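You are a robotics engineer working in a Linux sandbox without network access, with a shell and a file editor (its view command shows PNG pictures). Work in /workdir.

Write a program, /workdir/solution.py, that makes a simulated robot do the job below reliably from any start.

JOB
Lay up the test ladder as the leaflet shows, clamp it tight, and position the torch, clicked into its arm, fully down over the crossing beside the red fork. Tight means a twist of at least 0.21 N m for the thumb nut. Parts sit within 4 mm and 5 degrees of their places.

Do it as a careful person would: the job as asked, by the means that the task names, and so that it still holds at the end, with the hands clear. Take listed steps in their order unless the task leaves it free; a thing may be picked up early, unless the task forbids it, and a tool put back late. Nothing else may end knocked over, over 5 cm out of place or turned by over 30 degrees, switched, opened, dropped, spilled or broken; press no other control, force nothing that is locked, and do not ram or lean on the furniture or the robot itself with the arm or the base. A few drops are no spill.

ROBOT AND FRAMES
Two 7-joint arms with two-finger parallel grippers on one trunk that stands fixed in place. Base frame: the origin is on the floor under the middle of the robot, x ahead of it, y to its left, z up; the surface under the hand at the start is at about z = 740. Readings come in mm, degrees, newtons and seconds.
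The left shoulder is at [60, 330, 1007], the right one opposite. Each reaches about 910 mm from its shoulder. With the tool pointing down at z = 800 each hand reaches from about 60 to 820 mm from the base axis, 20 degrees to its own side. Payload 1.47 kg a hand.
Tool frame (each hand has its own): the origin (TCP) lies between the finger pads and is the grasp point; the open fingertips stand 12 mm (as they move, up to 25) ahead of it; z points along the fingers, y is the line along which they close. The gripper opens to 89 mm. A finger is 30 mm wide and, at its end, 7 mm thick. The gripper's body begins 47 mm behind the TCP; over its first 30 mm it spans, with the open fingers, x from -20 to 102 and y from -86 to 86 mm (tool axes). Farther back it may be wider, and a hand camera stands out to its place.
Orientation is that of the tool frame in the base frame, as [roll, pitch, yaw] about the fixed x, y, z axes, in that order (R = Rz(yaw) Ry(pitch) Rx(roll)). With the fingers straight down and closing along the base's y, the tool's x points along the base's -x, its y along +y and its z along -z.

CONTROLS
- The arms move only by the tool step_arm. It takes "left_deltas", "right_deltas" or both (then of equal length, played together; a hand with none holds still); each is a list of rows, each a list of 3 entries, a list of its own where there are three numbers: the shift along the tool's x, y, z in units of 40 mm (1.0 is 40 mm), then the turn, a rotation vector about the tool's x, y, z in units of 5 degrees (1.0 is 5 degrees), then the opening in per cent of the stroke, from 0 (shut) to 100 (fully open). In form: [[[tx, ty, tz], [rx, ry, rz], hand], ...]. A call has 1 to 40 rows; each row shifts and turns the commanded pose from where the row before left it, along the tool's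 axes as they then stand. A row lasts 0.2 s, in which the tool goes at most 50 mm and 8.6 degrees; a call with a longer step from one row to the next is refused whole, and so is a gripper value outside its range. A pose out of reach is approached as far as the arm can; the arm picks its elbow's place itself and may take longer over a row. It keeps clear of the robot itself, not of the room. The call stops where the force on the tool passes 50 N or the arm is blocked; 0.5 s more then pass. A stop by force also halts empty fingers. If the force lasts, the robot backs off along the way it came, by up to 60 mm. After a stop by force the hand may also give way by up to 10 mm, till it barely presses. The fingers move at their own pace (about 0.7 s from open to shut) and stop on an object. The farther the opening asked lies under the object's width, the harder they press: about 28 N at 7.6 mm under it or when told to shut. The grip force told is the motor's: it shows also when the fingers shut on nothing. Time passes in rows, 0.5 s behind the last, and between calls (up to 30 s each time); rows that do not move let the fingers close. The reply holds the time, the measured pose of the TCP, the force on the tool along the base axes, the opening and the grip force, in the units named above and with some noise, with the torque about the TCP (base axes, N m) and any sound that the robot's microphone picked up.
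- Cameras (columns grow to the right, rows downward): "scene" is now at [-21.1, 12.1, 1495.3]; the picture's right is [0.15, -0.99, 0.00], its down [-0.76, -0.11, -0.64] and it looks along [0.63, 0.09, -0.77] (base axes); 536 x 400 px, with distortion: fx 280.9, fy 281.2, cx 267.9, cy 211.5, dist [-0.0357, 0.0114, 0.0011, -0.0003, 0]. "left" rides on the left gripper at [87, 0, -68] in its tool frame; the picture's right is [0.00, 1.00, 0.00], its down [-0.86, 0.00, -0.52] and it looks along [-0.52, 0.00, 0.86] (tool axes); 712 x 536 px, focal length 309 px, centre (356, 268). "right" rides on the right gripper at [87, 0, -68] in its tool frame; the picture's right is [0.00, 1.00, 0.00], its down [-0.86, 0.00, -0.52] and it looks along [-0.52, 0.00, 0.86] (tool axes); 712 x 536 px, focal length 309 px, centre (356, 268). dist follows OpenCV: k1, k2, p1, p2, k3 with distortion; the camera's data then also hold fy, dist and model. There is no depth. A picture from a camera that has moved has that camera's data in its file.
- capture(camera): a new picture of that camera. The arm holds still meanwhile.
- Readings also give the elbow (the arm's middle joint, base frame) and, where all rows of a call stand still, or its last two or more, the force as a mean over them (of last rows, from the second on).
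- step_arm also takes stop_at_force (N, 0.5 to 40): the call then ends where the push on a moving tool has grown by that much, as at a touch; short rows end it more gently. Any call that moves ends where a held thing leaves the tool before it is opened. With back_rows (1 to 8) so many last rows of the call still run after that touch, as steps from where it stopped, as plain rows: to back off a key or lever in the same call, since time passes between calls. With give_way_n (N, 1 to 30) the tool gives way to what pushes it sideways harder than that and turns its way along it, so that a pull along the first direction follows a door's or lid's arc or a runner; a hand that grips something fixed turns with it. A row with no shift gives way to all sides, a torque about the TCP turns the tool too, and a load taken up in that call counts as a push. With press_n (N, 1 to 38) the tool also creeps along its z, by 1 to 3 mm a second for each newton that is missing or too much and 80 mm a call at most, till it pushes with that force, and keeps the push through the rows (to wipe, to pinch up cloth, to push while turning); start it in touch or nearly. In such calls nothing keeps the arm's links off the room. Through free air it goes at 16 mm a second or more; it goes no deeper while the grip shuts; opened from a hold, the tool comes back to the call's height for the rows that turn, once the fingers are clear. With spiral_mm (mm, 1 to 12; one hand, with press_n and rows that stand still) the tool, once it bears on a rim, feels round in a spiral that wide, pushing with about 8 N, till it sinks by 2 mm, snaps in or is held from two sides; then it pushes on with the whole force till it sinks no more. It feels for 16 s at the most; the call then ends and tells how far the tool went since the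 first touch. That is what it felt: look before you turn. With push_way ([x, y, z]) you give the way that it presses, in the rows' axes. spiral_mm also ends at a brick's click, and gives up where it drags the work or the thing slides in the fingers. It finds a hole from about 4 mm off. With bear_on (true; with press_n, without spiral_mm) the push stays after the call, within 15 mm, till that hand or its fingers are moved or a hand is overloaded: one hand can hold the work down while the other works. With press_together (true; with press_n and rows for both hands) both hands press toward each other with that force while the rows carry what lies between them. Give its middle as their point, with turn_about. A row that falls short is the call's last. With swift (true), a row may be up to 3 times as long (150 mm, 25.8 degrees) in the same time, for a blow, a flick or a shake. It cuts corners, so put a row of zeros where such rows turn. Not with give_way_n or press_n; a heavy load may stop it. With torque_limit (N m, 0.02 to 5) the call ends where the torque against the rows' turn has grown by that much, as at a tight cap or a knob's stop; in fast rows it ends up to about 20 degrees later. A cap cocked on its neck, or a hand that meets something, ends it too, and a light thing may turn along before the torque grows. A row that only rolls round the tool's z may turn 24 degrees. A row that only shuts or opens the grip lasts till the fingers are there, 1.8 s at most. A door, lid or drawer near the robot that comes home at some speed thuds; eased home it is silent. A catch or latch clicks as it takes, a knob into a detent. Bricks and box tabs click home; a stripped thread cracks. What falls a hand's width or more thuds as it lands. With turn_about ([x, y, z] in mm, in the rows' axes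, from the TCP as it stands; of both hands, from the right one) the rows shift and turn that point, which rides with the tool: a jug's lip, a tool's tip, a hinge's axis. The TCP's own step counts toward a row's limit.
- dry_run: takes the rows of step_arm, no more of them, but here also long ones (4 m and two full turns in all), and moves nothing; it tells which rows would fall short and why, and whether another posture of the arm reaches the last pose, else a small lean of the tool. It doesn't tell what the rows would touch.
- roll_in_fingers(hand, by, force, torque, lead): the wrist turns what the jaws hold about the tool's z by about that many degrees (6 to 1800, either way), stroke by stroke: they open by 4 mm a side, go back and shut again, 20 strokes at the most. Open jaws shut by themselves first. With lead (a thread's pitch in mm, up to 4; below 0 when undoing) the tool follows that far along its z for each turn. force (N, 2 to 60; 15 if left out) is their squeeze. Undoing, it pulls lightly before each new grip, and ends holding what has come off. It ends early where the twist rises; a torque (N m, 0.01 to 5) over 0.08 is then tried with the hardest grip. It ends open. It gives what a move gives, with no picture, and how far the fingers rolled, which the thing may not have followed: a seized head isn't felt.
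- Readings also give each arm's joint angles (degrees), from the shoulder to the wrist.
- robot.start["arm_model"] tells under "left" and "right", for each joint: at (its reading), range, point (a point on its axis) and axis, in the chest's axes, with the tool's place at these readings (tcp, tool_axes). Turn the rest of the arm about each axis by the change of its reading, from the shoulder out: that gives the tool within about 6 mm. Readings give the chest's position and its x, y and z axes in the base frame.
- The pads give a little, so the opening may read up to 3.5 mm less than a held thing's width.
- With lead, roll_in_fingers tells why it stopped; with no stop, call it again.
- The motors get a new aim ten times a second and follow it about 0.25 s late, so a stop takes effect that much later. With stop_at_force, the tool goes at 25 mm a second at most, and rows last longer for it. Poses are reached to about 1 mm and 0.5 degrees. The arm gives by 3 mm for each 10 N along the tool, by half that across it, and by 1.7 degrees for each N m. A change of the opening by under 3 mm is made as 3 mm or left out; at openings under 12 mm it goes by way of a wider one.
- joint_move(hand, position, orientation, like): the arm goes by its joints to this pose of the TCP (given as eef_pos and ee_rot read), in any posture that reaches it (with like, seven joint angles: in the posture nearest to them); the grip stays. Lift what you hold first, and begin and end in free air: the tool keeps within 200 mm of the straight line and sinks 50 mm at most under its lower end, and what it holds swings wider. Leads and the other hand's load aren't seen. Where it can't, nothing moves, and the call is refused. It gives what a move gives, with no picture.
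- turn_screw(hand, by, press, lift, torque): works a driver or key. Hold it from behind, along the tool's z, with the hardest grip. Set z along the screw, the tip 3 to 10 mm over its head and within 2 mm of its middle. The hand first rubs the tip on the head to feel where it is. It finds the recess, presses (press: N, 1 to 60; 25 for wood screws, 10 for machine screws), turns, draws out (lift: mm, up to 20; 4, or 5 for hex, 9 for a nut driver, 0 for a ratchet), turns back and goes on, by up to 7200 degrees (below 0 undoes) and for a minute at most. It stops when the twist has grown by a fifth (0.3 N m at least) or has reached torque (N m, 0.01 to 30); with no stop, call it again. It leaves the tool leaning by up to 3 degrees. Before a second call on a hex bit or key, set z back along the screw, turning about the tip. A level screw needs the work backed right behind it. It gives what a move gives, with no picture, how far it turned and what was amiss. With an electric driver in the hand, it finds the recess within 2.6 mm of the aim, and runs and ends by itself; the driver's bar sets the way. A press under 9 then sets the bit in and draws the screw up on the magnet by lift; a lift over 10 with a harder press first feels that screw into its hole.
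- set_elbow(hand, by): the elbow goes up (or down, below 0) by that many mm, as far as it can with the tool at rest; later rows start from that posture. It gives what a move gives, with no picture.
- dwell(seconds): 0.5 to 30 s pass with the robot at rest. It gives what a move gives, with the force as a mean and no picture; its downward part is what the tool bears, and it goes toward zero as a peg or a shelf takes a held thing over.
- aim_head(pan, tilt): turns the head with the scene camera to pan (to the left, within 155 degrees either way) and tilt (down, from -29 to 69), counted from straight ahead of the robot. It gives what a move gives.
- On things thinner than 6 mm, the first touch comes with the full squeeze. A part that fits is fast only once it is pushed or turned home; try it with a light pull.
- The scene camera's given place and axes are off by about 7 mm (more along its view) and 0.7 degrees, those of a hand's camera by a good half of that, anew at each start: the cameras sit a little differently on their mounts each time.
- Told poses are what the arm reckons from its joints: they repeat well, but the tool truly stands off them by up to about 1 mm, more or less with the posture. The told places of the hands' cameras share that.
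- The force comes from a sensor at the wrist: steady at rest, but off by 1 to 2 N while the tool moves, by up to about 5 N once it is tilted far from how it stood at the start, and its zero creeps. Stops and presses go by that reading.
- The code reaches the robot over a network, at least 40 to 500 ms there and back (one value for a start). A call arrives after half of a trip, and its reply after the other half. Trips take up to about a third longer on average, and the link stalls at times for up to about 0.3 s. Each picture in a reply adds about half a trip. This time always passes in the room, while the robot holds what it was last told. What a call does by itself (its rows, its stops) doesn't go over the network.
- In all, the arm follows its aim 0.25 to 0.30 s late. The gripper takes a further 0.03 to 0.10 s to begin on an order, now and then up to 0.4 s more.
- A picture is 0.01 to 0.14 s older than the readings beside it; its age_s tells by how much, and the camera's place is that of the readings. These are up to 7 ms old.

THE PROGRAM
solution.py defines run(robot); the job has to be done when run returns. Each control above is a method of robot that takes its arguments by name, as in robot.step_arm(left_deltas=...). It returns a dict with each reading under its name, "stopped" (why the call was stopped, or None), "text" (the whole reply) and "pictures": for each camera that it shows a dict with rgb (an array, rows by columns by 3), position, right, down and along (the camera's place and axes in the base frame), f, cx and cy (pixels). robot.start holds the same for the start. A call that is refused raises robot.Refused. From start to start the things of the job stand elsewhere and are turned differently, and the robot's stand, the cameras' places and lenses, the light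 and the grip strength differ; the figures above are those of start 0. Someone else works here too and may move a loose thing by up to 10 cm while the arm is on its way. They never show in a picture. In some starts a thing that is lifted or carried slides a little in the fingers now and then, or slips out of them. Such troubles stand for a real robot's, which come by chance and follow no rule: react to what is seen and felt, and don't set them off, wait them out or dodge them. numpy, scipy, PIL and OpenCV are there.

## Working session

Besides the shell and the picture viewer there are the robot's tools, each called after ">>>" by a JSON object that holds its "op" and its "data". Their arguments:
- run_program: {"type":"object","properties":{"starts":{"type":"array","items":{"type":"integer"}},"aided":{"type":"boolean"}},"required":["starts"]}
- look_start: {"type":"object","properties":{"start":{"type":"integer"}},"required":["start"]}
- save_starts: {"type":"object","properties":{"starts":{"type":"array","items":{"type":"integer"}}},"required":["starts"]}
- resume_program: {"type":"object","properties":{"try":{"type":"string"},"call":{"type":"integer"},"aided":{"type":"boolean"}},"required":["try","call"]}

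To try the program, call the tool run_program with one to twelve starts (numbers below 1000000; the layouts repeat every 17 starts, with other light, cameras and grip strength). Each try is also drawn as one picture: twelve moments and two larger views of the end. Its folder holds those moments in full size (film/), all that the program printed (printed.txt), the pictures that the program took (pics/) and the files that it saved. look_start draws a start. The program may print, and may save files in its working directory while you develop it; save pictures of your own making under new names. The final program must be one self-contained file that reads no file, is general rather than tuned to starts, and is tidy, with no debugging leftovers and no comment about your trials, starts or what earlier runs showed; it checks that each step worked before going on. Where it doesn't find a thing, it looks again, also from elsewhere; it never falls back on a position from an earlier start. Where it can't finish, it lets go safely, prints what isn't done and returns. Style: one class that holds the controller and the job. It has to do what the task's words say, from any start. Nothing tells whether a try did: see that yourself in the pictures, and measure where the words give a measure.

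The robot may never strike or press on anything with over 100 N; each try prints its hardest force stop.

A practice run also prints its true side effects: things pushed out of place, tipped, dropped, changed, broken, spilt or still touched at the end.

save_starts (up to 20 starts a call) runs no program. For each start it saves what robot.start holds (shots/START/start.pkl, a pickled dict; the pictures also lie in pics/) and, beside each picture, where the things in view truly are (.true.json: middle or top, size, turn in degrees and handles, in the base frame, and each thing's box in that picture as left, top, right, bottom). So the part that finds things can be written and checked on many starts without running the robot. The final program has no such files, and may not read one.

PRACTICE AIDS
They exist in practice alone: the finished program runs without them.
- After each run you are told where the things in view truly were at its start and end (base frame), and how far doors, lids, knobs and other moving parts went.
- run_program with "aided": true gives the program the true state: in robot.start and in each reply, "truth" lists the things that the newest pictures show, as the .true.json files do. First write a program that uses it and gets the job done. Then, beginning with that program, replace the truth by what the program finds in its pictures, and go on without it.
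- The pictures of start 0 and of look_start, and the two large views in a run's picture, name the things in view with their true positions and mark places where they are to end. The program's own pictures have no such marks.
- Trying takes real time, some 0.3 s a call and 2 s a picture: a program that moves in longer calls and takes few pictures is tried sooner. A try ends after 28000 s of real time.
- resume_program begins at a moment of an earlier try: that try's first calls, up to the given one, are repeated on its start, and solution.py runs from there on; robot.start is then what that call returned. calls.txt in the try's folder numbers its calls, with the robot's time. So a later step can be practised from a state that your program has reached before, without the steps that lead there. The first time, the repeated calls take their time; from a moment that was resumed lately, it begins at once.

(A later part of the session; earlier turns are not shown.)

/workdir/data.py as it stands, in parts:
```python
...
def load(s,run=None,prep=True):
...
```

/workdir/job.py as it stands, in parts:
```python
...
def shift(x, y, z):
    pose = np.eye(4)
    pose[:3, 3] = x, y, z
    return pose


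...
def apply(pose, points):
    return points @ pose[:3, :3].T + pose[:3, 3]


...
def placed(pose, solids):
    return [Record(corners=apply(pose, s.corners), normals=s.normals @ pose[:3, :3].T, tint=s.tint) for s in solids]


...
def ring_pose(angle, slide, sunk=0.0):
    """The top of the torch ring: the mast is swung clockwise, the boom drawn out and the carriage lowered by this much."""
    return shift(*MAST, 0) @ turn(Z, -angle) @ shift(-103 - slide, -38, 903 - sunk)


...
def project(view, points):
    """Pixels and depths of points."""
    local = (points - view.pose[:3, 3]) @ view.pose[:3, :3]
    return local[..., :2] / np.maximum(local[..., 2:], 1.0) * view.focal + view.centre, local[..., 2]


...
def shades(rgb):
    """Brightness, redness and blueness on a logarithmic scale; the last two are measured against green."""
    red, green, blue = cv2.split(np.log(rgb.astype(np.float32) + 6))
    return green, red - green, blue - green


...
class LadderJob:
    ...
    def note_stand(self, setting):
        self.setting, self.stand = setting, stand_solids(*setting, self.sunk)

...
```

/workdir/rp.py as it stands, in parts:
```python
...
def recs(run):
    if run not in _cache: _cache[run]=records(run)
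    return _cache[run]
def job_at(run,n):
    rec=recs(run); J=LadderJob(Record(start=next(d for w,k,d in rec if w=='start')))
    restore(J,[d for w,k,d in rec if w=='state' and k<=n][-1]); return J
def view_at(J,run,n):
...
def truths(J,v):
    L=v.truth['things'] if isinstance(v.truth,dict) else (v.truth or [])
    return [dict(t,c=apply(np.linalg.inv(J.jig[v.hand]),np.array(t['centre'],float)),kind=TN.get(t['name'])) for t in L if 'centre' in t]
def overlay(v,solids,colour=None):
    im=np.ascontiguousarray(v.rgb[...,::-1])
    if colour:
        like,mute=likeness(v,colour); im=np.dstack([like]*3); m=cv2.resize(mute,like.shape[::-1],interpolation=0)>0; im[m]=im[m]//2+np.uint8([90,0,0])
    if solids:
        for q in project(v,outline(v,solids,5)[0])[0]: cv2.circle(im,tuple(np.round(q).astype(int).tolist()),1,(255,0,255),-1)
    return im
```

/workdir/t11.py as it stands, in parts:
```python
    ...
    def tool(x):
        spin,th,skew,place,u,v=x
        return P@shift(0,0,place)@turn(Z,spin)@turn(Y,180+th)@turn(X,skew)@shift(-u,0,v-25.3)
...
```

```bash
cd /workdir; cat src/h_handle.py src/i_job.py; cat devjob.py; cat rp.py
```

```text
    # ------------------------------------------------------------ handling

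    def holds(self, hand, width):
        return width - 4.5 < self.gap(hand) < width + 2.5

    def let_go(self, hand, gap):
        """Open the fingers and draw them back."""
        self.load = None
        self.set_gap(hand, gap)
        self.feel(hand, raised(1.5, self.aim(hand)) @ shift(0, 0, -HOVER), 10)

    def hover(self, hand, stance):
        self.gaps[hand] = stance.gap
        self.travel(hand, raised(1.5, stance.tool) @ shift(0, 0, -HOVER), stance.tool)

    def grip(self, hand, stance, width):
        """Go in from hovering and shut the fingers on something of this width."""
        if self.feel(hand, stance.tool) < 3.5:
            self.set_gap(hand, 0)
        if self.gaps[hand] or not self.holds(hand, width):
            self.failures.append((hand, stance.tool))
            self.let_go(hand, stance.gap)
            raise RuntimeError("a grip missed")

    def approach(self, plan):
        """Measure the part from close by and hover over it; returns the plan made anew, or None."""
        hand, part = plan.hand, plan.part
        views = [self.look_across(hand, part, plan.pick.tool)]
        self.hover(hand, plan.pick)
        if not self.confirm(part, views + [self.look(hand)]):
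            return None
        plan = self.plan(part, plan.goal, plan.final, [hand])
        if plan:
            ends = [raised(stance.lift, stance.tool) for stance in (plan.pick, plan.put)]
            if not self.route(hand, *ends, part.kind.width, self.world(part), Record(kind=part.kind, held=plan.held)):
                self.failures += [(hand, plan.pick.tool), (hand, plan.put.tool)]
                raise RuntimeError(f"there is no clear way for a {part.kind.name}")
            self.hover(hand, plan.pick)
        return plan

    def take(self, plan):
        hand, part = plan.hand, plan.part
        self.grip(hand, plan.pick, part.kind.width)
        held = plan.held.copy()
        held[[0, 2], 3] = apply(np.linalg.inv(self.pose(hand)), part.pose[:3, 3])[[0, 2]]
        self.forget(part)
        self.load = Record(part=part, kind=part.kind, held=held, plan=plan)
        if self.feel(hand, raised(plan.pick.lift, self.aim(hand)), 15) > 4:
            self.failures.append((hand, plan.pick.tool))
            raise RuntimeError(f"a {part.kind.name} is stuck")

    def lower(self, hand, stance, tool):
        """Carry the load over a place and lower it; tells how far over the place it came to bear."""
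        self.travel(hand, raised(stance.lift, tool), stance.tool)
        return self.feel(hand, raised(-1, tool)) - 1

    def set_down(self, hand, stance, pose):
        """Leave the load at this pose, and see where it has come to lie."""
        part = self.load.part
        part.pose, part.seat = pose, seat_near(part.kind, pose, TOLERANCE)[0]
        self.parts.append(part)
        self.let_go(hand, stance.gap)
        self.check(hand, part)

    def ease_in(self, hand, kind, tool):
        """Help a part that bears on the rim of its seat to find its way in; tells how far over the tool's goal it is."""
        if kind in (PIN, NUT, TORCH):
            self.press(hand, 9, spiral_mm=5)
        else:
            axis = (tool @ self.load.held)[:3, 2]
            for lengthwise, sideways in ((0, 0), (5, 0), (-5, 0), (0, 4), (0, -4), (10, 0), (-10, 0)):
                goal = shift(*lengthwise * axis + sideways * np.cross(Z, axis)) @ tool
                self.move(hand, raised(4, self.aim(hand)), raised(self.aim(hand)[2, 3] - tool[2, 3] + 4, goal))
                if self.feel(hand, raised(-1, goal), 9) < 3.5:
                    break
        return self.pose(hand)[2, 3] - tool[2, 3]

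    def deliver(self, plan):
        """Bring the load to its goal."""
        hand, kind = plan.hand, plan.part.kind
        tool = plan.put.tool @ plan.held @ np.linalg.inv(self.load.held)
        height = self.lower(hand, plan.put, tool)
        if plan.final and height > 2.5:
            height = self.ease_in(hand, kind, tool)
        if plan.final and height > 3.5:
            self.failures.append((hand, plan.put.tool))
            self.feel(hand, raised(plan.put.lift, self.aim(hand)), 15)
            raise RuntimeError(f"a {kind.name} would not go into its seat")
        if plan.final and kind is TORCH:
            self.click_home(hand)
            self.set_down(hand, plan.put, self.pose(hand) @ self.load.held)
        else:
            self.set_down(hand, plan.put, plan.goal)

    def carry_out(self, plan):
        plan = self.approach(plan)
        if plan:
            self.take(plan)
            self.deliver(plan)

    def check(self, hand, part):
        """Measure a part that the hand has just left."""
        self.confirm(part, [self.look(hand), self.look_across(hand, part, self.pose(hand) @ shift(0, 0, HOVER))])

    def recover(self):
        """After a setback: put back what is held, or note where it was lost."""
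        for hand in HANDS:
            self.aims[hand] = self.told_pose(hand)
        if self.load:
            plan, part = self.load.plan, self.load.part
            if self.holds(plan.hand, part.kind.width):
                self.lower(plan.hand, plan.pick, plan.pick.tool)
                self.set_down(plan.hand, plan.pick, part.pose)
            else:
                self.clues.append(apply(self.pose(plan.hand), self.load.held[:3, 3]))
                self.inspected = None
                self.let_go(plan.hand, plan.pick.gap)

    # ------------------------------------------------------------ clamping

    def tighten(self, nut):
        """Screw down a nut that sits on its stud."""
        world, best = self.world(nut), None
        pose = shift(*nut.seat[:2, 3], nut.pose[2, 3])
        for hand, spin in product(self.hands, SPINS):
            tool = pose @ spin @ NUT.grips[0]
            strokes = np.array([raised(height, tool) @ turn(Z, angle) for height, angle in product((0, HOVER), range(-60, 61, 15))])
            cost = (60 * self.posture(hand, strokes).strain.max() + 5 * (hand in self.parked)
                    - min(self.rooms(hand, strokes, apply(shift(0, 0, -12), self.hand_points(NUT.gaps[0])), world)))
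            if not best or cost < best.cost:
                best = Record(cost=cost, hand=hand, tool=tool, gap=NUT.gaps[0])
        hand, stopped = best.hand, None
        self.hover(hand, best)
        self.grip(hand, best, NUT.width)
        while not stopped and self.pose(hand)[2, 3] > best.tool[2, 3] - 11:
            stopped = self.call("roll_in_fingers", hand=hand, by=1800, lead=THREAD_PITCH, torque=NUT_TORQUE)
        self.aims[hand] = self.told_pose(hand)
        nut.pose = raised(self.pose(hand)[2, 3] - best.tool[2, 3], pose)
        self.let_go(hand, NUT.gaps[0])
        self.check(hand, nut)
        if "twist" not in (stopped or "") or nut.seat is None or nut.pose[2, 3] > nut.seat[2, 3] + 3:
            raise RuntimeError("a nut did not come tight")
        self.tight.append(nut.seat)

    # ------------------------------------------------------------ the torch and its stand

    def note_stand(self, setting):
        self.setting, self.stand = setting, stand_solids(*setting, self.sunk)

    def drag(self, setting, width, height):
        """Swing the mast and slide the boom by what is `width` wide at `height` over the ring."""
        before, best, points = self.setting, None, self.hand_points(width + 17)
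        count = int(max(abs(setting - before) / (3, 6))) + 2
        rings = np.array([ring_pose(*between, self.sunk) for between in np.linspace(before, setting, count)])
        torch = [part for part in self.parts if part.kind is TORCH and self.sunk]
        worlds = []
        for end in (setting, before):
            self.note_stand(end)
            worlds.append(self.world(*torch))
        for hand, flip, lean in product(self.hands, (0, 180), both_ways(15, 30)):
            tools = rings @ shift(0, 0, height) @ turn(Y, 180 + lean) @ turn(Z, flip) @ shift(0, 0, 6 - fingertip(width))
            arm = self.posture(hand, np.concatenate([tools, tools @ shift(0, 0, -HOVER)]))
            room = min(min(self.rooms(hand, tool, points, world)) for tool, world in zip(tools[[-1, 0], None], worlds))
            cost = 60 * arm.strain.max() + 0.3 * abs(lean) + 99 * (room < 2 or np.ptp(arm.roll) > 180)
            if not best or cost < best.cost:
                best = Record(cost=cost, hand=hand, tool=tools[0], tools=tools, gap=width + 17)
        hand = best.hand
        self.hover(hand, best)
        self.grip(hand, best, width)
        stopped = self.play(hand, np.array([*best.tools[1:], best.tools[-1]]))
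        self.note_stand(stand_setting((self.pose(hand) @ np.linalg.inv(best.tool) @ rings[0])[:3, 3]))
        for part in torch:
            part.pose = shift(*ring_pose(*self.setting)[:2, 3], part.pose[2, 3])
        self.let_go(hand, best.gap)
        if stopped:
            raise RuntimeError(f"the stand would not move: {stopped}")
        return hand

    def find_ring(self):
        """Measure how the stand is set."""
        self.survey([ring_pose(*self.setting, self.sunk)[:3, 3]])

    def set_stand(self, setting):
        for _ in range(4):
            self.find_ring()
            if np.linalg.norm((ring_pose(*setting) - ring_pose(*self.setting))[:3, 3]) < 2:
                return
            self.drag(setting, RING_WIDTH, -12)
        raise RuntimeError("the stand could not be set")

    def click_home(self, hand):
        """Press the torch into its ring till it clicks, and the carriage down to its stop."""
        top, clicked = self.pose(hand)[2, 3], False
        for force in (7, 12, 18, 25, 25):
            self.press(hand, force)
            clicked |= "snap" in str(self.readings.get("heard"))
        self.feel(hand, raised(2, self.aim(hand)))
        self.sunk = CARRIAGE_TRAVEL
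        self.note_stand(self.setting)
        self.clicked = clicked

    # ------------------------------------------------------------ the job

    def take_stock(self):
        """Find the jig, calibrate the cameras on it, and find the parts."""
        for hand in HANDS:
            self.raise_elbow(hand)
        self.find_jig()
        self.parts = [Record(kind=TORCH, pose=IN_HOLDER, seat=None, score=0.0)]
        views = self.survey(SURVEY_PLACES, self.calibrate_hands())
        self.parts = []
        self.find_leaflet(views)
        self.detect(views)

    def advance(self, kind):
        """Make one move toward seating the parts of this kind."""
        if self.missing(kind) and not any(part.kind is kind and part.seat is None for part in self.parts):
            return self.search_bench(kind)
        plan = self.next_plan(kind)
        if not plan:
            raise RuntimeError(f"no {kind.name} can be moved")
        self.carry_out(plan)

    def mount_torch(self):
        torch = next((part for part in self.parts if part.kind is TORCH), None)
        if not torch:
            return self.search_bench(TORCH)
        self.set_stand(stand_setting(CROSSING))
        goal = raised(-2, ring_pose(*self.setting, self.sunk))
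        plan = self.plan(torch, goal, True) or self.plan_aside(torch, [goal])
        if not plan:
            raise RuntimeError("the torch cannot be moved")
        self.carry_out(plan)

    def step(self):
        """Do the next thing that the job needs; False if there is none."""
        self.search_near()
        kind = next((kind for kind, _ in LAYERS if self.free_seats(kind)), None)
        slack = [part for part in self.parts if part.kind is NUT and not any(part.seat is seat for seat in self.tight)]
        if kind in (STRAP, NUT) and self.inspected is not kind:
            self.inspect()
            self.inspected = kind
        elif kind:
            self.advance(kind)
        elif slack:
            self.tighten(slack[0])
        elif not self.clicked:
            self.mount_torch()
        else:
            return False
        return True

    def run(self):
        self.take_stock()
        setbacks = 0
        for _ in range(120):
            try:
                if not self.step():
                    break
            except (RuntimeError, self.robot.Refused) as trouble:
                print("Setback:", trouble)
                setbacks += 1
                self.recover()
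                if setbacks > 5:
                    break
        for hand in HANDS:
            self.park(hand)


def run(robot):
    LadderJob(robot).run()
"""Development subclass: logs everything, keeps states for resuming."""
from dev import *
import os, gc
KN={k.name:k for k,_ in STOCK}
TN={'locating pin':PIN,'thumb nut':NUT,'ladder rung':RUNG,'long curved bar':LONG_BAR,'short curved bar':SHORT_BAR,'clamp strap':STRAP,'tacking torch':TORCH}
SEATS=[s for _,ss in LAYERS for s in ss]
def R(a,n=1): return np.round(np.asarray(a,float),n).tolist()
def mid(kind,pose):
    q=kind.points; return apply(pose,(q.min(0)+q.max(0))/2)
def P(part): return f"{part.kind.name}{R(part.pose[:3,3],0)}z{R(part.pose[:3,2],2)}{'S' if part.seat is not None else ''}"
def show(p):
    if not p: return 'None'
    f=lambda q:f"t{angle_between(q.tool[:3,2],-Z):.0f} g{q.gap:.0f} c{q.cost:.0f}"
    return f"{P(p.part)}{'' if p.final else ' ASIDE'}->{R(p.goal[:3,3],0)} {p.hand[0]} C{p.cost:.0f} [{f(p.pick)}] [{f(p.put)} d{(p.put.tool@p.held)[2,3]-p.goal[2,3]:.0f}]"
SKIP=('robot','fixtures','skins','parts','tight','inspected','load','found','spy','meta')
def state(J):
    d={k:v for k,v in vars(J).items() if k not in SKIP}
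    d['readings']={k:v for k,v in J.readings.items() if k not in('pictures','truth')}
    idx=lambda s:next((i for i,t in enumerate(SEATS) if t is s),None)
    d['_parts']=[({k:v for k,v in vars(p).items() if k not in('kind','seat')},p.kind.name,idx(p.seat)) for p in J.parts]
    d['_tight']=[idx(s) for s in J.tight]; d['_inspected']=getattr(J.inspected,'name',None)
    return d
def restore(J,d):
    vars(J).update({k:v for k,v in d.items() if k[0]!='_'})
    J.parts=[Record(**r,kind=KN[n],seat=None if i is None else SEATS[i]) for r,n,i in d['_parts']]
    J.tight=[SEATS[i] for i in d['_tight']]; J.inspected=KN.get(d['_inspected'])
def records(run):
    out=[]
    with open(f'/workdir/runs/{run}/meta.pkl','rb') as f:
        while True:
            try: out.append(pickle.load(f))
            except (EOFError,pickle.UnpicklingError): return out
class DevJob(LadderJob):
    resumed=False
    def __init__(self,spy):
        self.spy=spy; self.meta=open('meta.pkl','wb'); super().__init__(spy)
        self.keep('start',{k:v for k,v in spy.start.items() if k!='pictures'})
    def keep(self,what,d): pickle.dump((what,self.spy.n,d),self.meta); self.meta.flush()
    def log(self,*a): self.spy.log(*a)
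    def true(self,kind,pose,hand=None):
        T=self.spy.truth; L=T['things'] if isinstance(T,dict) else (T or [])
        inv=np.linalg.inv(self.jig[hand or self.spy.hand]); c=mid(kind,pose)
        C=[(apply(inv,np.array(t['centre'],float))-c,t) for t in L if TN.get(t['name']) is kind]
        if not C: return ''
        d,t=min(C,key=lambda x:np.linalg.norm(x[0])); return f"true-own {R(d)} tilt {t.get('tilt')} yaw {t.get('yaw')}"
    def look(self,hand):
        v=super().look(hand); self.spy.hand=hand; v.n=self.spy.n
        self.keep('view',dict(hand=hand,gap=v.gap,tool=v.tool,truth=self.spy.truth,load=self.load and (self.load.kind.name,self.load.held))); return v
    def calibrate(self,h,v,r):
        x=super().calibrate(h,v,r); self.log('cal',h,len(v),round(x,2),R(self.jig[h][:3,3]),R(turn_vector(self.jig[h]),2),R(self.mounts[h][:3,3]),R(turn_vector(self.mounts[h]),2)); return x
    def take_stock(self):
        if not self.resumed: super().take_stock()
    def detect(self,views):
        old=list(self.parts); super().detect(views); self.found=None
        self.log('detect',len(views),'views:',*[P(p)+f'{p.score:.2f}' for p in self.parts if not any(p is o for o in old)],'missing',{k.name:self.missing(k) for k,_ in STOCK if self.missing(k)})
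    def measure(self,views,guesses,*l):
        self.spy.last=super().measure(views,guesses,*l); return self.spy.last
    def confirm(self,part,views,*a,**k):
        before=part.pose; self.spy.last=Record(score=9,pose=before); ok=super().confirm(part,views,*a,**k); f=self.spy.last
        self.log('confirm' if ok else 'NOT CONFIRMED',P(part),f'sc {f.score:.2f} moved {misplacement(part.kind,before,f.pose):.1f}',[v and v.n for v in views],self.true(part.kind,f.pose)); return ok
    def step(self):
        gc.collect(); self.keep('state',state(self)); self.log('STEP'); return super().step()
    def carry_out(self,plan):
        self.log('PLAN',show(plan)); return super().carry_out(plan)
    def take(self,plan):
        super().take(plan); self.log('took',show(plan),'gap',self.gap(plan.hand))
    def travel(self,hand,*a):
        super().travel(hand,*a)
        if self.load and self.spy.peek:
            v=self.look(hand); L=self.load; self.log('in hand',self.true(L.kind,self.pose(hand)@L.held),'gap',self.gap(hand),'x',R(self.pose(hand)[:3,0],2))
    def lower(self,hand,*a):
        h=super().lower(hand,*a); self.log('lowered',round(h,1),'F',self.readings[hand+'_ft_force']); return h
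    def ease_in(self,*a):
        h=super().ease_in(*a); self.log('EASED',h); return h
    def press(self,hand,force,**o):
        s=super().press(hand,force,**o); self.log('pressed',force,R(self.pose(hand)[:3,3]),self.readings[hand+'_ft_force']); return s
    def drag(self,*a):
        self.log('DRAG from',R(self.setting),*a); h=super().drag(*a); self.log('dragged',h,R(self.setting)); return h
    def tighten(self,nut):
        self.log('TIGHTEN',P(nut)); super().tighten(nut)
    def recover(self):
        self.log('SETBACK',traceback.format_exc(limit=-3)); super().recover()
def main(robot,resume=None,peek=True,cls=DevJob):
    spy=Spy(robot); spy.peek=peek; spy.hand='left'
    if resume:
        rec=records(resume[0]); spy.start=next(d for w,n,d in rec if w=='start'); spy.n=resume[1]
    J=cls(spy)
    if resume:
        restore(J,next(d for w,n,d in rec if w=='state' and n==resume[1])); J.resumed=True
    try: J.run()
    except Exception:
        spy.log(traceback.format_exc()); print('CRASH',traceback.format_exc()[-300:])
    J.keep('state',state(J)); spy.log('END',[P(p) for p in J.parts if p.seat is None])
"""Replay of recorded runs."""
from devjob import *
import json, glob
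from PIL import Image
np.set_printoptions(suppress=True,linewidth=200,precision=2)
_cache={}
def recs(run):
    if run not in _cache: _cache[run]=records(run)
    return _cache[run]
def job_at(run,n):
    rec=recs(run); J=LadderJob(Record(start=next(d for w,k,d in rec if w=='start')))
    restore(J,[d for w,k,d in rec if w=='state' and k<=n][-1]); return J
def view_at(J,run,n):
    d=next(d for w,k,d in recs(run) if w=='view' and k==n)
    if run+'p' not in _cache: _cache[run+'p']=[(f,json.load(open(f))) for f in sorted(glob.glob(f'/workdir/runs/{run}/pics/*.json'),key=lambda f:int(os.path.basename(f).split('_')[0])) if '/000_' not in f]
    order=[k for w,k,e in recs(run) if w=='view'].index(n); cam=apply(d['tool'],CAMERA)
    i=min(range(len(_cache[run+'p'])),key=lambda i:abs(i-order)+1000*(np.linalg.norm(_cache[run+'p'][i][1]['position']-cam)>12))
    f,pic=_cache[run+'p'][i]; pic=dict(pic); assert np.linalg.norm(pic['position']-cam)<12
    pic['rgb']=np.array(Image.open(f[:-4]+'png').convert('RGB'))
    v=make_view(pic); v.hand,v.gap,v.tool,v.truth,v.n,v.load=d['hand'],d['gap'],d['tool'],d['truth'],n,d['load']
    return J.prepare(v)
def truths(J,v):
    L=v.truth['things'] if isinstance(v.truth,dict) else (v.truth or [])
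    return [dict(t,c=apply(np.linalg.inv(J.jig[v.hand]),np.array(t['centre'],float)),kind=TN.get(t['name'])) for t in L if 'centre' in t]
def overlay(v,solids,colour=None):
    im=np.ascontiguousarray(v.rgb[...,::-1])
    if colour:
        like,mute=likeness(v,colour); im=np.dstack([like]*3); m=cv2.resize(mute,like.shape[::-1],interpolation=0)>0; im[m]=im[m]//2+np.uint8([90,0,0])
    if solids:
        for q in project(v,outline(v,solids,5)[0])[0]: cv2.circle(im,tuple(np.round(q).astype(int).tolist()),1,(255,0,255),-1)
    return im
```

```bash
cd /workdir; cat dev.py; cat lg.sh; cat an.py; ls runs | tail -20; ls runs/024_start5 | head; nproc; free -g
```

```text
"""Development wrapper: logs, keeps pictures and truth."""
import sys, time, pickle, traceback
sys.path.insert(0, '/workdir')
import numpy as np, cv2
import job
from job import *

def pack(view):
    d = {k: v for k, v in vars(view).items() if k not in ('rgb', 'maps', 'depth', 'tint', 'bare')}
    d['png'] = cv2.imencode('.png', view.rgb)[1]
    return d

def unpack(d):
    v = Record(**{k: x for k, x in d.items() if k != 'png'})
    v.rgb = cv2.imdecode(d['png'], 1); v.maps = {}
    return v

class Spy:
    def __init__(self, robot):
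        self._r = robot; self.start = robot.start; self.Refused = robot.Refused
        self.n = 0; self.truth = robot.start.get('truth'); self.t = robot.start.get('time', 0); self.npic = 0
        self.f = open('log.txt', 'w', buffering=1); self.g = open('trace.txt', 'w', buffering=1)
        np.set_printoptions(suppress=True, linewidth=200)
    def log(self, *a):
        print(f'[{self.n} t={self.t:.0f} cpu={time.process_time():.0f}]', *a, file=self.f)
    def __getattr__(self, name):
        fn = getattr(self._r, name)
        def call(**k):
            r = fn(**k); self.n += 1
            self.t = r.get('time', self.t)
            if name == 'capture': self.truth = r.get('truth'); self.npic += 1
            if name != 'capture':
                brief = {a: (len(b) if a.endswith('deltas') else b) for a, b in k.items()}
                h = k.get('hand') or ('left' if 'left_deltas' in k else 'right')
                if name == 'dry_run': print(self.n, name, brief, r['text'][:300].replace('\n', ' | '), file=self.g)
                else: print(self.n, f't={self.t:.1f}', name, brief, *[r.get(h + a) for a in ('_eef_pos', '_ee_rot', '_ft_force', '_finger_gap', '_joint angles', '_elbow')], [(a, b) for a, b in r.items() if b and not a.startswith(('left_', 'right_', 'chest', 'head', 'text', 'time', 'truth', 'pictures'))], file=self.g)
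            if r.get('stopped') or r.get('heard'):
                self.log('  ', name, 'stopped:', r.get('stopped'), 'heard:', r.get('heard'))
            return r
        return call
# lg.sh RUN from to
grep -v -e '^ *\^' -e 'Traceback' -e '^    ' -e 'as much as was asked' -e '^$' -e STEP runs/$1/log.txt | sed -e 's/\.0\b//g' -e 's/, /,/g' -e 's/ cpu=/ c/' -e 's/  File "\/workdir\///' -e 's/true-own/T/' | sed -n "${2:-1},${3:-400}p" | cut -c1-${4:-200}
"""Anomalies of runs: an.py RUN..."""
import sys,re,glob
for run in sys.argv[1:]:
  for d in sorted(glob.glob(f'runs/{run}*/log.txt'),key=lambda f:int(re.search(r'start(\d+)',f).group(1))):
    L=open(d).read().split('\n'); print('==',d.split('/')[1],L[-2][:60]); last=''; prev=None; first=True
    for l in L:
        l=re.sub(r'\.0\b','',l).replace(', ',',').replace('true-own','T'); l=re.sub(r' t=\d+ cpu=\d+','',l)
        if l.startswith(' '): continue
        if ' PLAN ' in l: last=l; continue
        bad=l.startswith(('RuntimeError','Refused')) or 'Error' in l[:30] or 'NOT CONF' in l or 'EASED' in l or ('detect' in l and (not first or 'missing {}' not in l))
        if 'detect' in l and first: l=l[:22]+l[l.index('missing'):]; first=False
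        m=re.search(r'T \[(.*?)\] tilt (\d+)',l)
        if m and (max(abs(float(x)) for x in m.group(1).split(','))>3.2): bad=True
        m=re.search(r'sc ([\d.]+)',l)
        if m and float(m.group(1))<.58: bad=True
        if bad:
            key=re.sub(r'[\d.\-]+','',l)
            if key==prev and 'Error' in l: continue
            prev=key
            if last: print('  ',last[:130].replace('PLAN ','')); last=''
            print('     ',l.replace('RuntimeError: ','! ')[:135])
022_start12
022_start13
022_start14
022_start15
022_start16
022_start6
022_start7
022_start9
023_start0
023_start10
023_start2
023_start9
024_start0
024_start10
024_start12
024_start2
024_start4
024_start5
024_start7
024_start9
calls.txt
film
film.png
log.txt
meta.pkl
pics
printed.txt
solution.py
trace.txt
2
               total        used        free      shared  buff/cache   available
Mem:               3           0           3           0           0           3
Swap:              0           0           0
```

View /workdir/start0/pics/000_left.png

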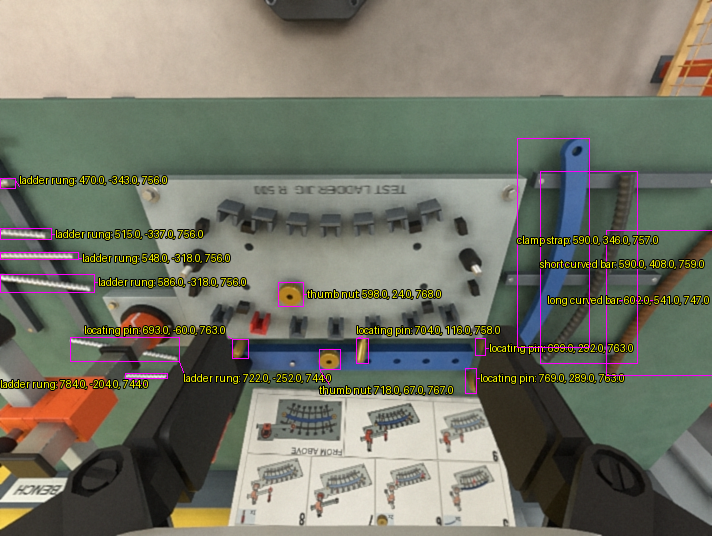

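View /workdir/runs/024_start5/film.png

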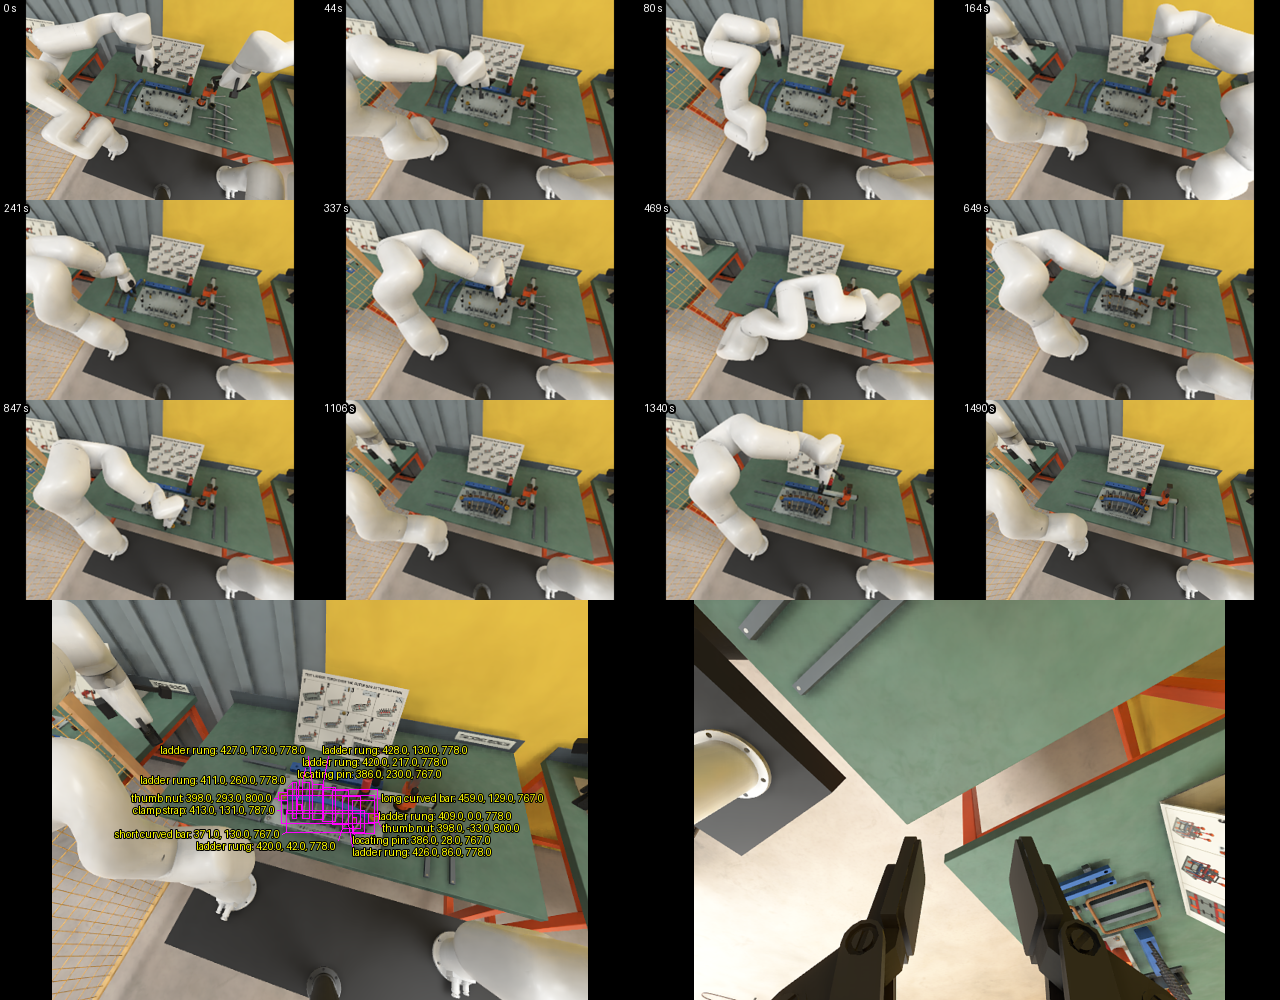

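```bash
cd /workdir; sh lg.sh 024_start5 1 400 170 | tail -75
```

```text
[470 t=805 c84] took strap[-4,282,757]z[1,-0,-0]->[-16,0,787] l C5 [t0 g36 c4] [t0 g33 c1 d0] gap 22.4
[473 t=809 c85] in hand T [-0.3,1.5,0.2] tilt 0 yaw -90 gap 22.4 x [0,-1,-0]
[474 t=812 c85] lowered 0.1 F [-0.3,-2.6,-0.7]
[480 t=820 c85] confirm strap[-16,1,787]z[0,-1,0]S sc 0.87 moved 1.3 [477,480] T [-1.3,0.1,-0.5] tilt 0 yaw -90
[492 t=831 c86] confirm pin[1,116,767]z[0,-0,1]S sc 0.96 moved 0.3 [489,486,492,483] T [-0.7,-0.3,-0.4] tilt 0 yaw -6
[492 t=831 c86] confirm pin[-58,100,767]z[0,-0,1]S sc 0.95 moved 0.1 [489,492,486,483] T [-0.5,-0.2,-0.5] tilt 0 yaw 141
[492 t=831 c86] confirm pin[-58,-101,768]z[0,-0,1]S sc 0.98 moved 0.3 [492,489,486] T [-0.1,-0.3,-1.1] tilt 0 yaw 123
[492 t=831 c86] confirm pin[2,-115,767]z[-0,0,1]S sc 0.87 moved 0.4 [489,486] T [-1,0.8,-0.7] tilt 0 yaw 107
[492 t=831 c86] confirm long bar[29,-0,767]z[0,-1,0]S sc 0.97 moved 0.2 [486,489,483] T [-0.4,-0.5,-0.6] tilt 0 yaw -90
[492 t=831 c86] confirm short bar[-61,0,767]z[0,-1,0]S sc 9.00 moved 0 [492,489,486] T [-0.5,0.2,-0.1] tilt 0 yaw -90
[492 t=831 c86] confirm rung[-35,131,777]z[0.96,0.28,-0]S sc 0.79 moved 0.8 [489,486,492,483] T [1.6,-0.3,0.6] tilt 45 yaw 106
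[492 t=831 c86] confirm rung[-25,87,778]z[0.98,0.19,0]S sc 0.72 moved 0.7 [492,489,486,483] T [-0.1,0.1,-0.3] tilt 0 yaw 101
[492 t=831 c86] confirm rung[-18,43,779]z[1,0.1,-0]S sc 0.74 moved 1.3 [492,489,486,483] T [0.6,0.2,-0.7] tilt 0 yaw -85
[492 t=831 c87] confirm rung[-16,1,778]z[1,-0,-0]S sc 0.69 moved 0.3 [489,486] T [-0.4,-0.7,-0.5] tilt 45 yaw 90
[492 t=831 c87] confirm rung[-18,-44,779]z[1,-0.1,0]S sc 0.72 moved 0.7 [489,486] T [-0.3,-0.1,-1.6] tilt 0 yaw 84
[492 t=831 c87] confirm rung[-26,-88,779]z[0.98,-0.19,-0]S sc 0.74 moved 0.9 [492,489,486] T [1,-0.2,-1.4] tilt 45 yaw 79
[492 t=831 c87] confirm rung[-35,-130,779]z[0.96,-0.28,-0]S sc 0.80 moved 0.4 [492,489] T [-0.4,0.1,-0.9] tilt 0 yaw 74
[492 t=831 c87] confirm strap[-16,0,787]z[0,-1,0]S sc 0.90 moved 1 [489,486] T [-1.5,0.8,0.2] tilt 0 yaw -90
[492 t=831 c88] PLAN nut[-173,-54,749]z[0,0,1]->[-46,163,808] l C23 [t16 g35 c17] [t16 g39 c4 d0]
[499 t=841 c88] confirm nut[-173,-54,749]z[-0,-0,1] sc 0.81 moved 0.7 [495,499] T [-1,-0.1,-0.7] tilt 0 yaw 68
[504 t=850 c88] took nut[-173,-54,749]z[-0,-0,1]->[-46,163,808] l C21 [t8 g35 c18] [t8 g39 c2 d0] gap 29
[507 t=853 c88] in hand T [0.5,0.3,-0.5] tilt 0 yaw 104 gap 29 x [0.58,-0.8,-0.13]
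[509 t=857 c88] lowered 5.3 F [-0.8,0.2,-0.1]
[510 t=864 c88]    step_arm stopped: stopped in row 4 (left hand): it sank and bears again,or is held from two sides; the commanded pose is now the measured one heard: No
[510 t=864 c88] pressed 9 [-44,159.1,830.9] [0.7,-1.8,-0.9]
[510 t=864 c88] EASED -0.5301268481188117
[516 t=872 c89] confirm nut[-47,163,808]z[0,0,1]S sc 0.81 moved 0.3 [513,516] T [-0.1,0.1,-0.3] tilt 0 yaw 92
[516 t=872 c89] PLAN nut[-173,-101,751]z[0.07,0.02,1]->[-46,-163,808] l C4 [t4 g42 c4] [t0 g39 c0 d0]
[522 t=879 c89] confirm nut[-172,-101,749]z[0,-0,1] sc 0.81 moved 3.8 [519,522] T [-0.7,-0,-0.7] tilt 0 yaw 5
[527 t=892 c89] took nut[-172,-101,749]z[0,-0,1]->[-46,-163,808] l C8 [t8 g42 c5] [t8 g39 c2 d0] gap 29
[530 t=898 c90] in hand T [1.4,-0.1,0.4] tilt 0 yaw -152 gap 29 x [-0.98,-0.16,-0.14]
[532 t=902 c90] lowered 5.3 F [0,0.2,0]
[533 t=907 c90]    step_arm stopped: stopped in row 4 (left hand): it sank and bears again,or is held from two sides; the commanded pose is now the measured one heard: No
[533 t=907 c90] pressed 9 [-51.3,-163.7,831.6] [0.1,0,-0.2]
[533 t=907 c90] EASED -0.12431399766546747
[539 t=914 c90] confirm nut[-46,-163,808]z[-0,-0,1]S sc 0.78 moved 0.5 [536,539] T [-0.2,0.2,-0.7] tilt 0 yaw -151
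[539 t=914 c90] TIGHTEN nut[-47,163,808]z[0,0,1]S
[546 t=1091 c91]    roll_in_fingers stopped: the twist at the wrist rose to the torque asked for heard: None
[552 t=1100 c91] confirm nut[-47,163,801]z[-0,-0,1]S sc 0.81 moved 1 [549,552] T [-0.2,0.1,-1] tilt 0 yaw 77
[552 t=1100 c91] TIGHTEN nut[-46,-163,808]z[-0,-0,1]S
[561 t=1272 c92]    roll_in_fingers stopped: the twist at the wrist rose to the torque asked for heard: None
[567 t=1280 c92] confirm nut[-46,-163,801]z[-0,-0,1]S sc 0.84 moved 1.2 [564,567] T [-0.4,0.4,-1.6] tilt 0 yaw -177
[573 t=1286 c93] DRAG from [0,0] [89.17073356 62.1627723 ] 38 -12
[581 t=1313 c93] dragged left [88.5,59.5]
[587 t=1318 c93] DRAG from [88.5,59.5] [89.17073356 62.1627723 ] 38 -12
[594 t=1331 c93] dragged left [88.8,60.5]
[600 t=1337 c93] DRAG from [88.8,60.5] [89.17073356 62.1627723 ] 38 -12
[607 t=1350 c93] dragged left [88.9,60.4]
[613 t=1355 c94] DRAG from [88.9,60.4] [89.17073356 62.1627723 ] 38 -12
[620 t=1368 c94] dragged left [88.9,60.4]
job.py",line 1697,in step
job.py",line 1677,in mount_torch
job.py",line 1638,in set_stand
RuntimeError: the stand could not be set
[626 t=1374 c94] DRAG from [88.9,60.4] [89.17073356 62.1627723 ] 38 -12
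[633 t=1387 c94] dragged left [88.9,60.4]
[639 t=1392 c94] DRAG from [88.9,60.4] [89.17073356 62.1627723 ] 38 -12
[646 t=1406 c94] dragged left [89,60.9]
[652 t=1411 c95] PLAN torch[139,-149,837]z[-0,-0,1]->[19,-97,901] l C1 [t0 g44 c1] [t0 g38 c0 d0]
[658 t=1416 c95] confirm torch[139,-150,840]z[0.04,-0,1] sc 0.54 moved 4.3 [655,658] 
[663 t=1428 c95] took torch[139,-150,840]z[0.04,-0,1]->[19,-97,901] l C5 [t2 g44 c5] [t0 g38 c0 d0] gap 28.7
[666 t=1431 c95] in hand  gap 28.7 x [-0.49,-0.87,0]
[668 t=1438 c95] lowered 4.8 F [0.2,0,-1.9]
[669 t=1455 c95] pressed 9 [16.9,-101.9,957.9] [1.2,0.3,4.6]
[669 t=1455 c95] EASED 0.6123610428422808
[670 t=1457 c95] pressed 7 [16.7,-101.9,957.6] [1,0.2,4.4]
[671 t=1458 c95] pressed 12 [16.7,-102.1,955.9] [-0.3,0.9,8.5]
[672 t=1460 c95] pressed 18 [17,-102.2,947.2] [-0.5,1.3,8.3]
[673 t=1461 c95] pressed 25 [16.7,-102.2,931.1] [-0.4,-0.1,8.8]
[674 t=1463 c95]    step_arm stopped: None heard: snap
[674 t=1463 c95] pressed 25 [17,-102,920.5] [-1.3,2.2,15.9]
[681 t=1471 c96] NOT CONFIRMED torch[17,-102,864]z[-0.01,0,1] sc 0.42 moved 8.4 [678,681] 
[687 t=1475 c98] detect 2 views: missing {'torch': 1}
[693 t=1482 c101] detect 4 views: missing {'torch': 1}
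[694 t=1490 c101] END []
```

```bash
cd /workdir; cat > s1.py <<'E'
from rp import *
import sys
run=sys.argv[1]; ns=[int(a) for a in sys.argv[3:]]; what=sys.argv[2]
print([k for w,k,d in recs(run) if w=='view'][-40:])
ims=[]
for n in ns:
    J=job_at(run,n); 
    if what=='ring':
        if n>581: J.note_stand(np.array([88.9,60.4]))
        if n>674: J.sunk=40; J.note_stand(np.array([88.9,60.4]))
    v=view_at(J,run,n); c=ring_pose(*J.setting,J.sunk)[:3,3] if what=='ring' else np.array([*HOLDER,860])
    q=project(v,c)[0].astype(int); im=np.pad(v.rgb[...,::-1],((110,110),(110,110),(0,0)))
    ims.append(cv2.resize(im[q[1]:q[1]+220,q[0]:q[0]+220],None,fx=2,fy=2,interpolation=cv2.INTER_CUBIC))
while len(ims)%3: ims.append(ims[0]*0)
cv2.imwrite('o.png',np.vstack([np.hstack(ims[k:k+3]) for k in range(0,len(ims),3)]))
E
python3 s1.py 024_start5 ring 570 573 584 587 649 652 678 684 687
```

```text
[486, 489, 492, 495, 499, 507, 513, 516, 519, 522, 530, 536, 539, 549, 552, 564, 567, 570, 573, 584, 587, 597, 600, 610, 613, 623, 626, 636, 639, 649, 652, 655, 658, 666, 678, 681, 684, 687, 690, 693]
```

View /workdir/o.png

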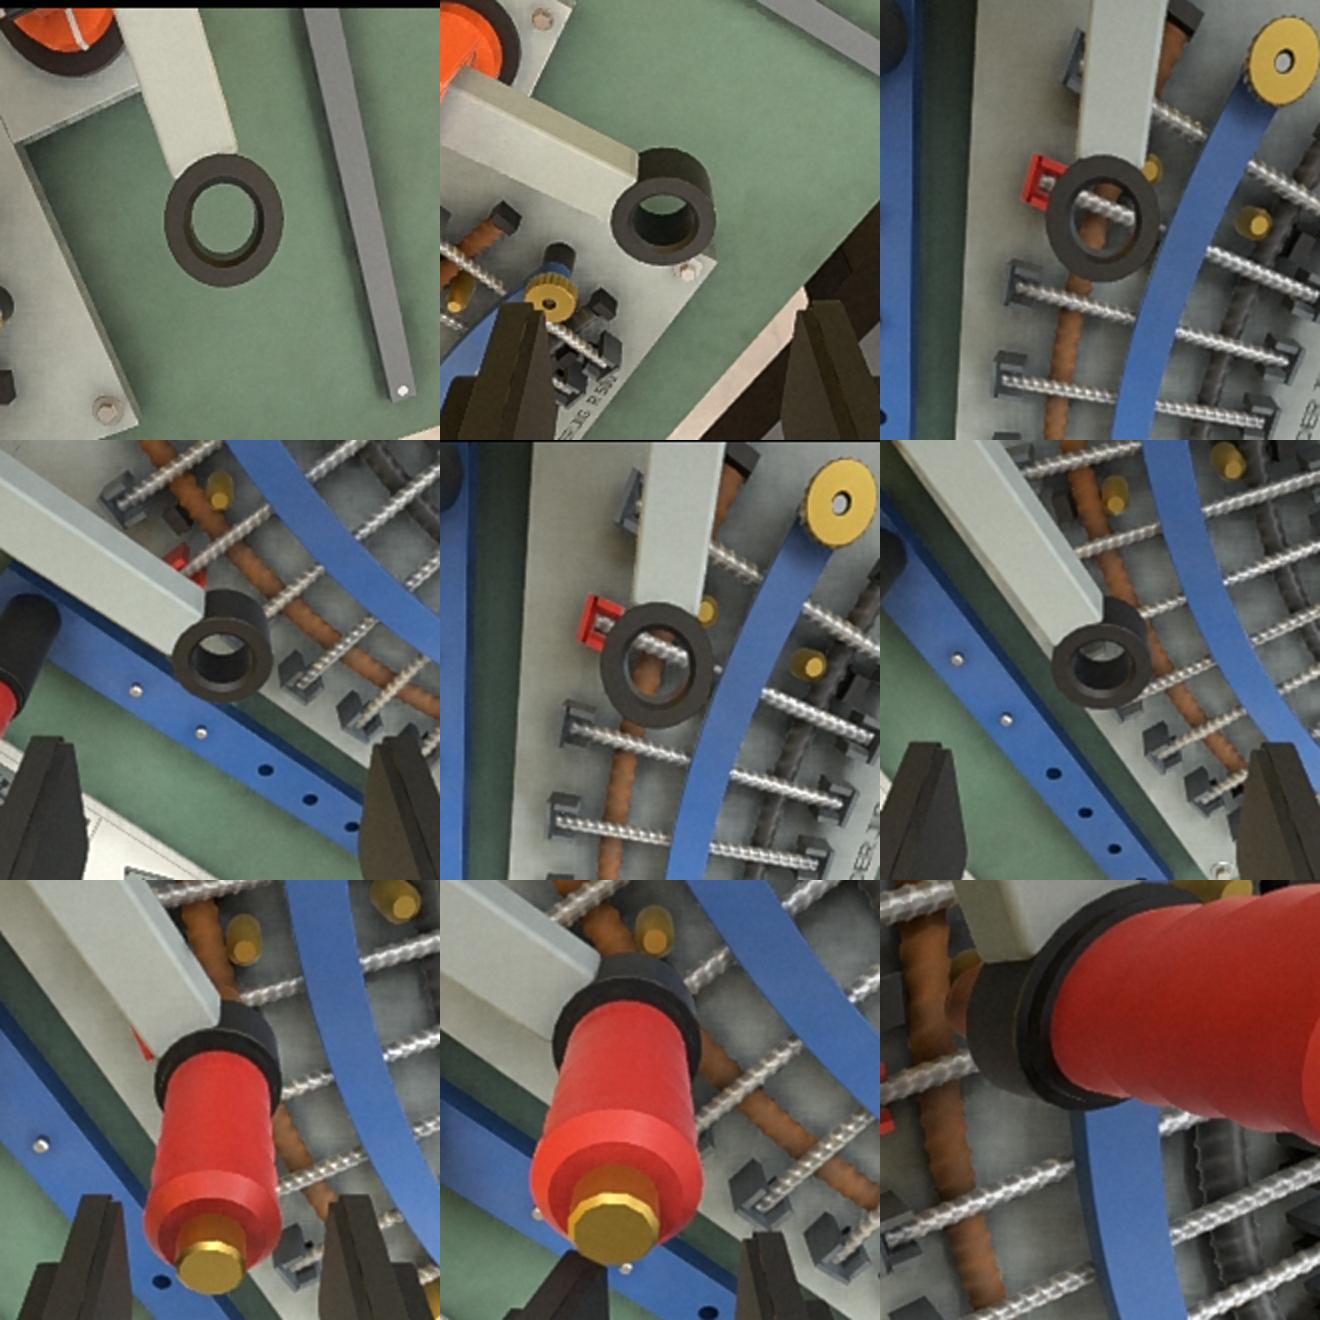

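```bash
cd /workdir; cat > s2.py <<'E'
from rp import *
run='024_start5'
ims=[]
def cropq(im,q,h=110,f=2):
    im=np.pad(im,((h,h),(h,h),(0,0))); return cv2.resize(im[q[1]:q[1]+2*h,q[0]:q[0]+2*h],None,fx=f,fy=f,interpolation=cv2.INTER_CUBIC)
for n,pose in ((655,IN_HOLDER),(658,IN_HOLDER),(666,None),(678,shift(17,-102,861)),(681,shift(17,-102,861)),(693,shift(17,-102,861))):
    J=job_at(run,n)
    if n>674: J.sunk=40; J.note_stand(np.array([88.9,60.4]))
    v=view_at(J,run,n)
    if pose is None: pose=np.linalg.inv(J.jig[v.hand])@v.tool@v.load[1]
    q=project(v,pose[:3,3]+20*Z)[0].astype(int)
    ims.append(cropq(overlay(v,placed(pose,TORCH.solids)),q))
    l,r,b=shades(v.rgb); 
    for z in (20,40,55):
        p=project(v,apply(pose,z*Z))[0].astype(int); print(n,z,np.round(np.array([l[p[1],p[0]],r[p[1],p[0]],b[p[1],p[0]]])-v.balance,2),end=' ')
    print()
    print([ (t['name'],t['c'].round(1)) for t in truths(J,v) if t['kind'] not in (PIN,NUT,RUNG,LONG_BAR,SHORT_BAR,STRAP)])
cv2.imwrite('o.png',np.vstack([np.hstack(ims[k:k+3]) for k in range(0,len(ims),3)]))
E
python3 s2.py; tail -5 runs/024_start5/printed.txt
```

```text
655 20 [ 4.23  1.05 -0.13] 655 40 [ 4.21  1.04 -0.13] 655 55 [ 4.25  1.1  -0.23] 
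[]
658 20 [ 4.27  1.13 -0.18] 658 40 [ 4.58  0.91 -0.09] 658 55 [ 4.1   1.08 -0.2 ] 
[]
666 20 [ 4.3   1.12 -0.26] 666 40 [ 4.24  1.15 -0.25] 666 55 [ 5.02  0.51 -0.1 ] 
[]
678 20 [ 4.3   1.1  -0.24] 678 40 [ 4.29  1.1  -0.24] 678 55 [ 3.73  1.22 -0.3 ] 
[]
681 20 [ 4.14  1.13 -0.15] 681 40 [ 4.16  1.09 -0.15] 681 55 [ 4.14  1.14 -0.27] 
[]
693 20 [4.07 0.74 0.01] 693 40 [ 4.02  0.76 -0.12] 693 55 [ 4.99 -0.09 -0.06] 
[]
Setback: there is no clear way for a rung
Setback: there is no clear way for a rung
Setback: there is no clear way for a rung
Setback: there is no clear way for a rung
Setback: the stand could not be set
```

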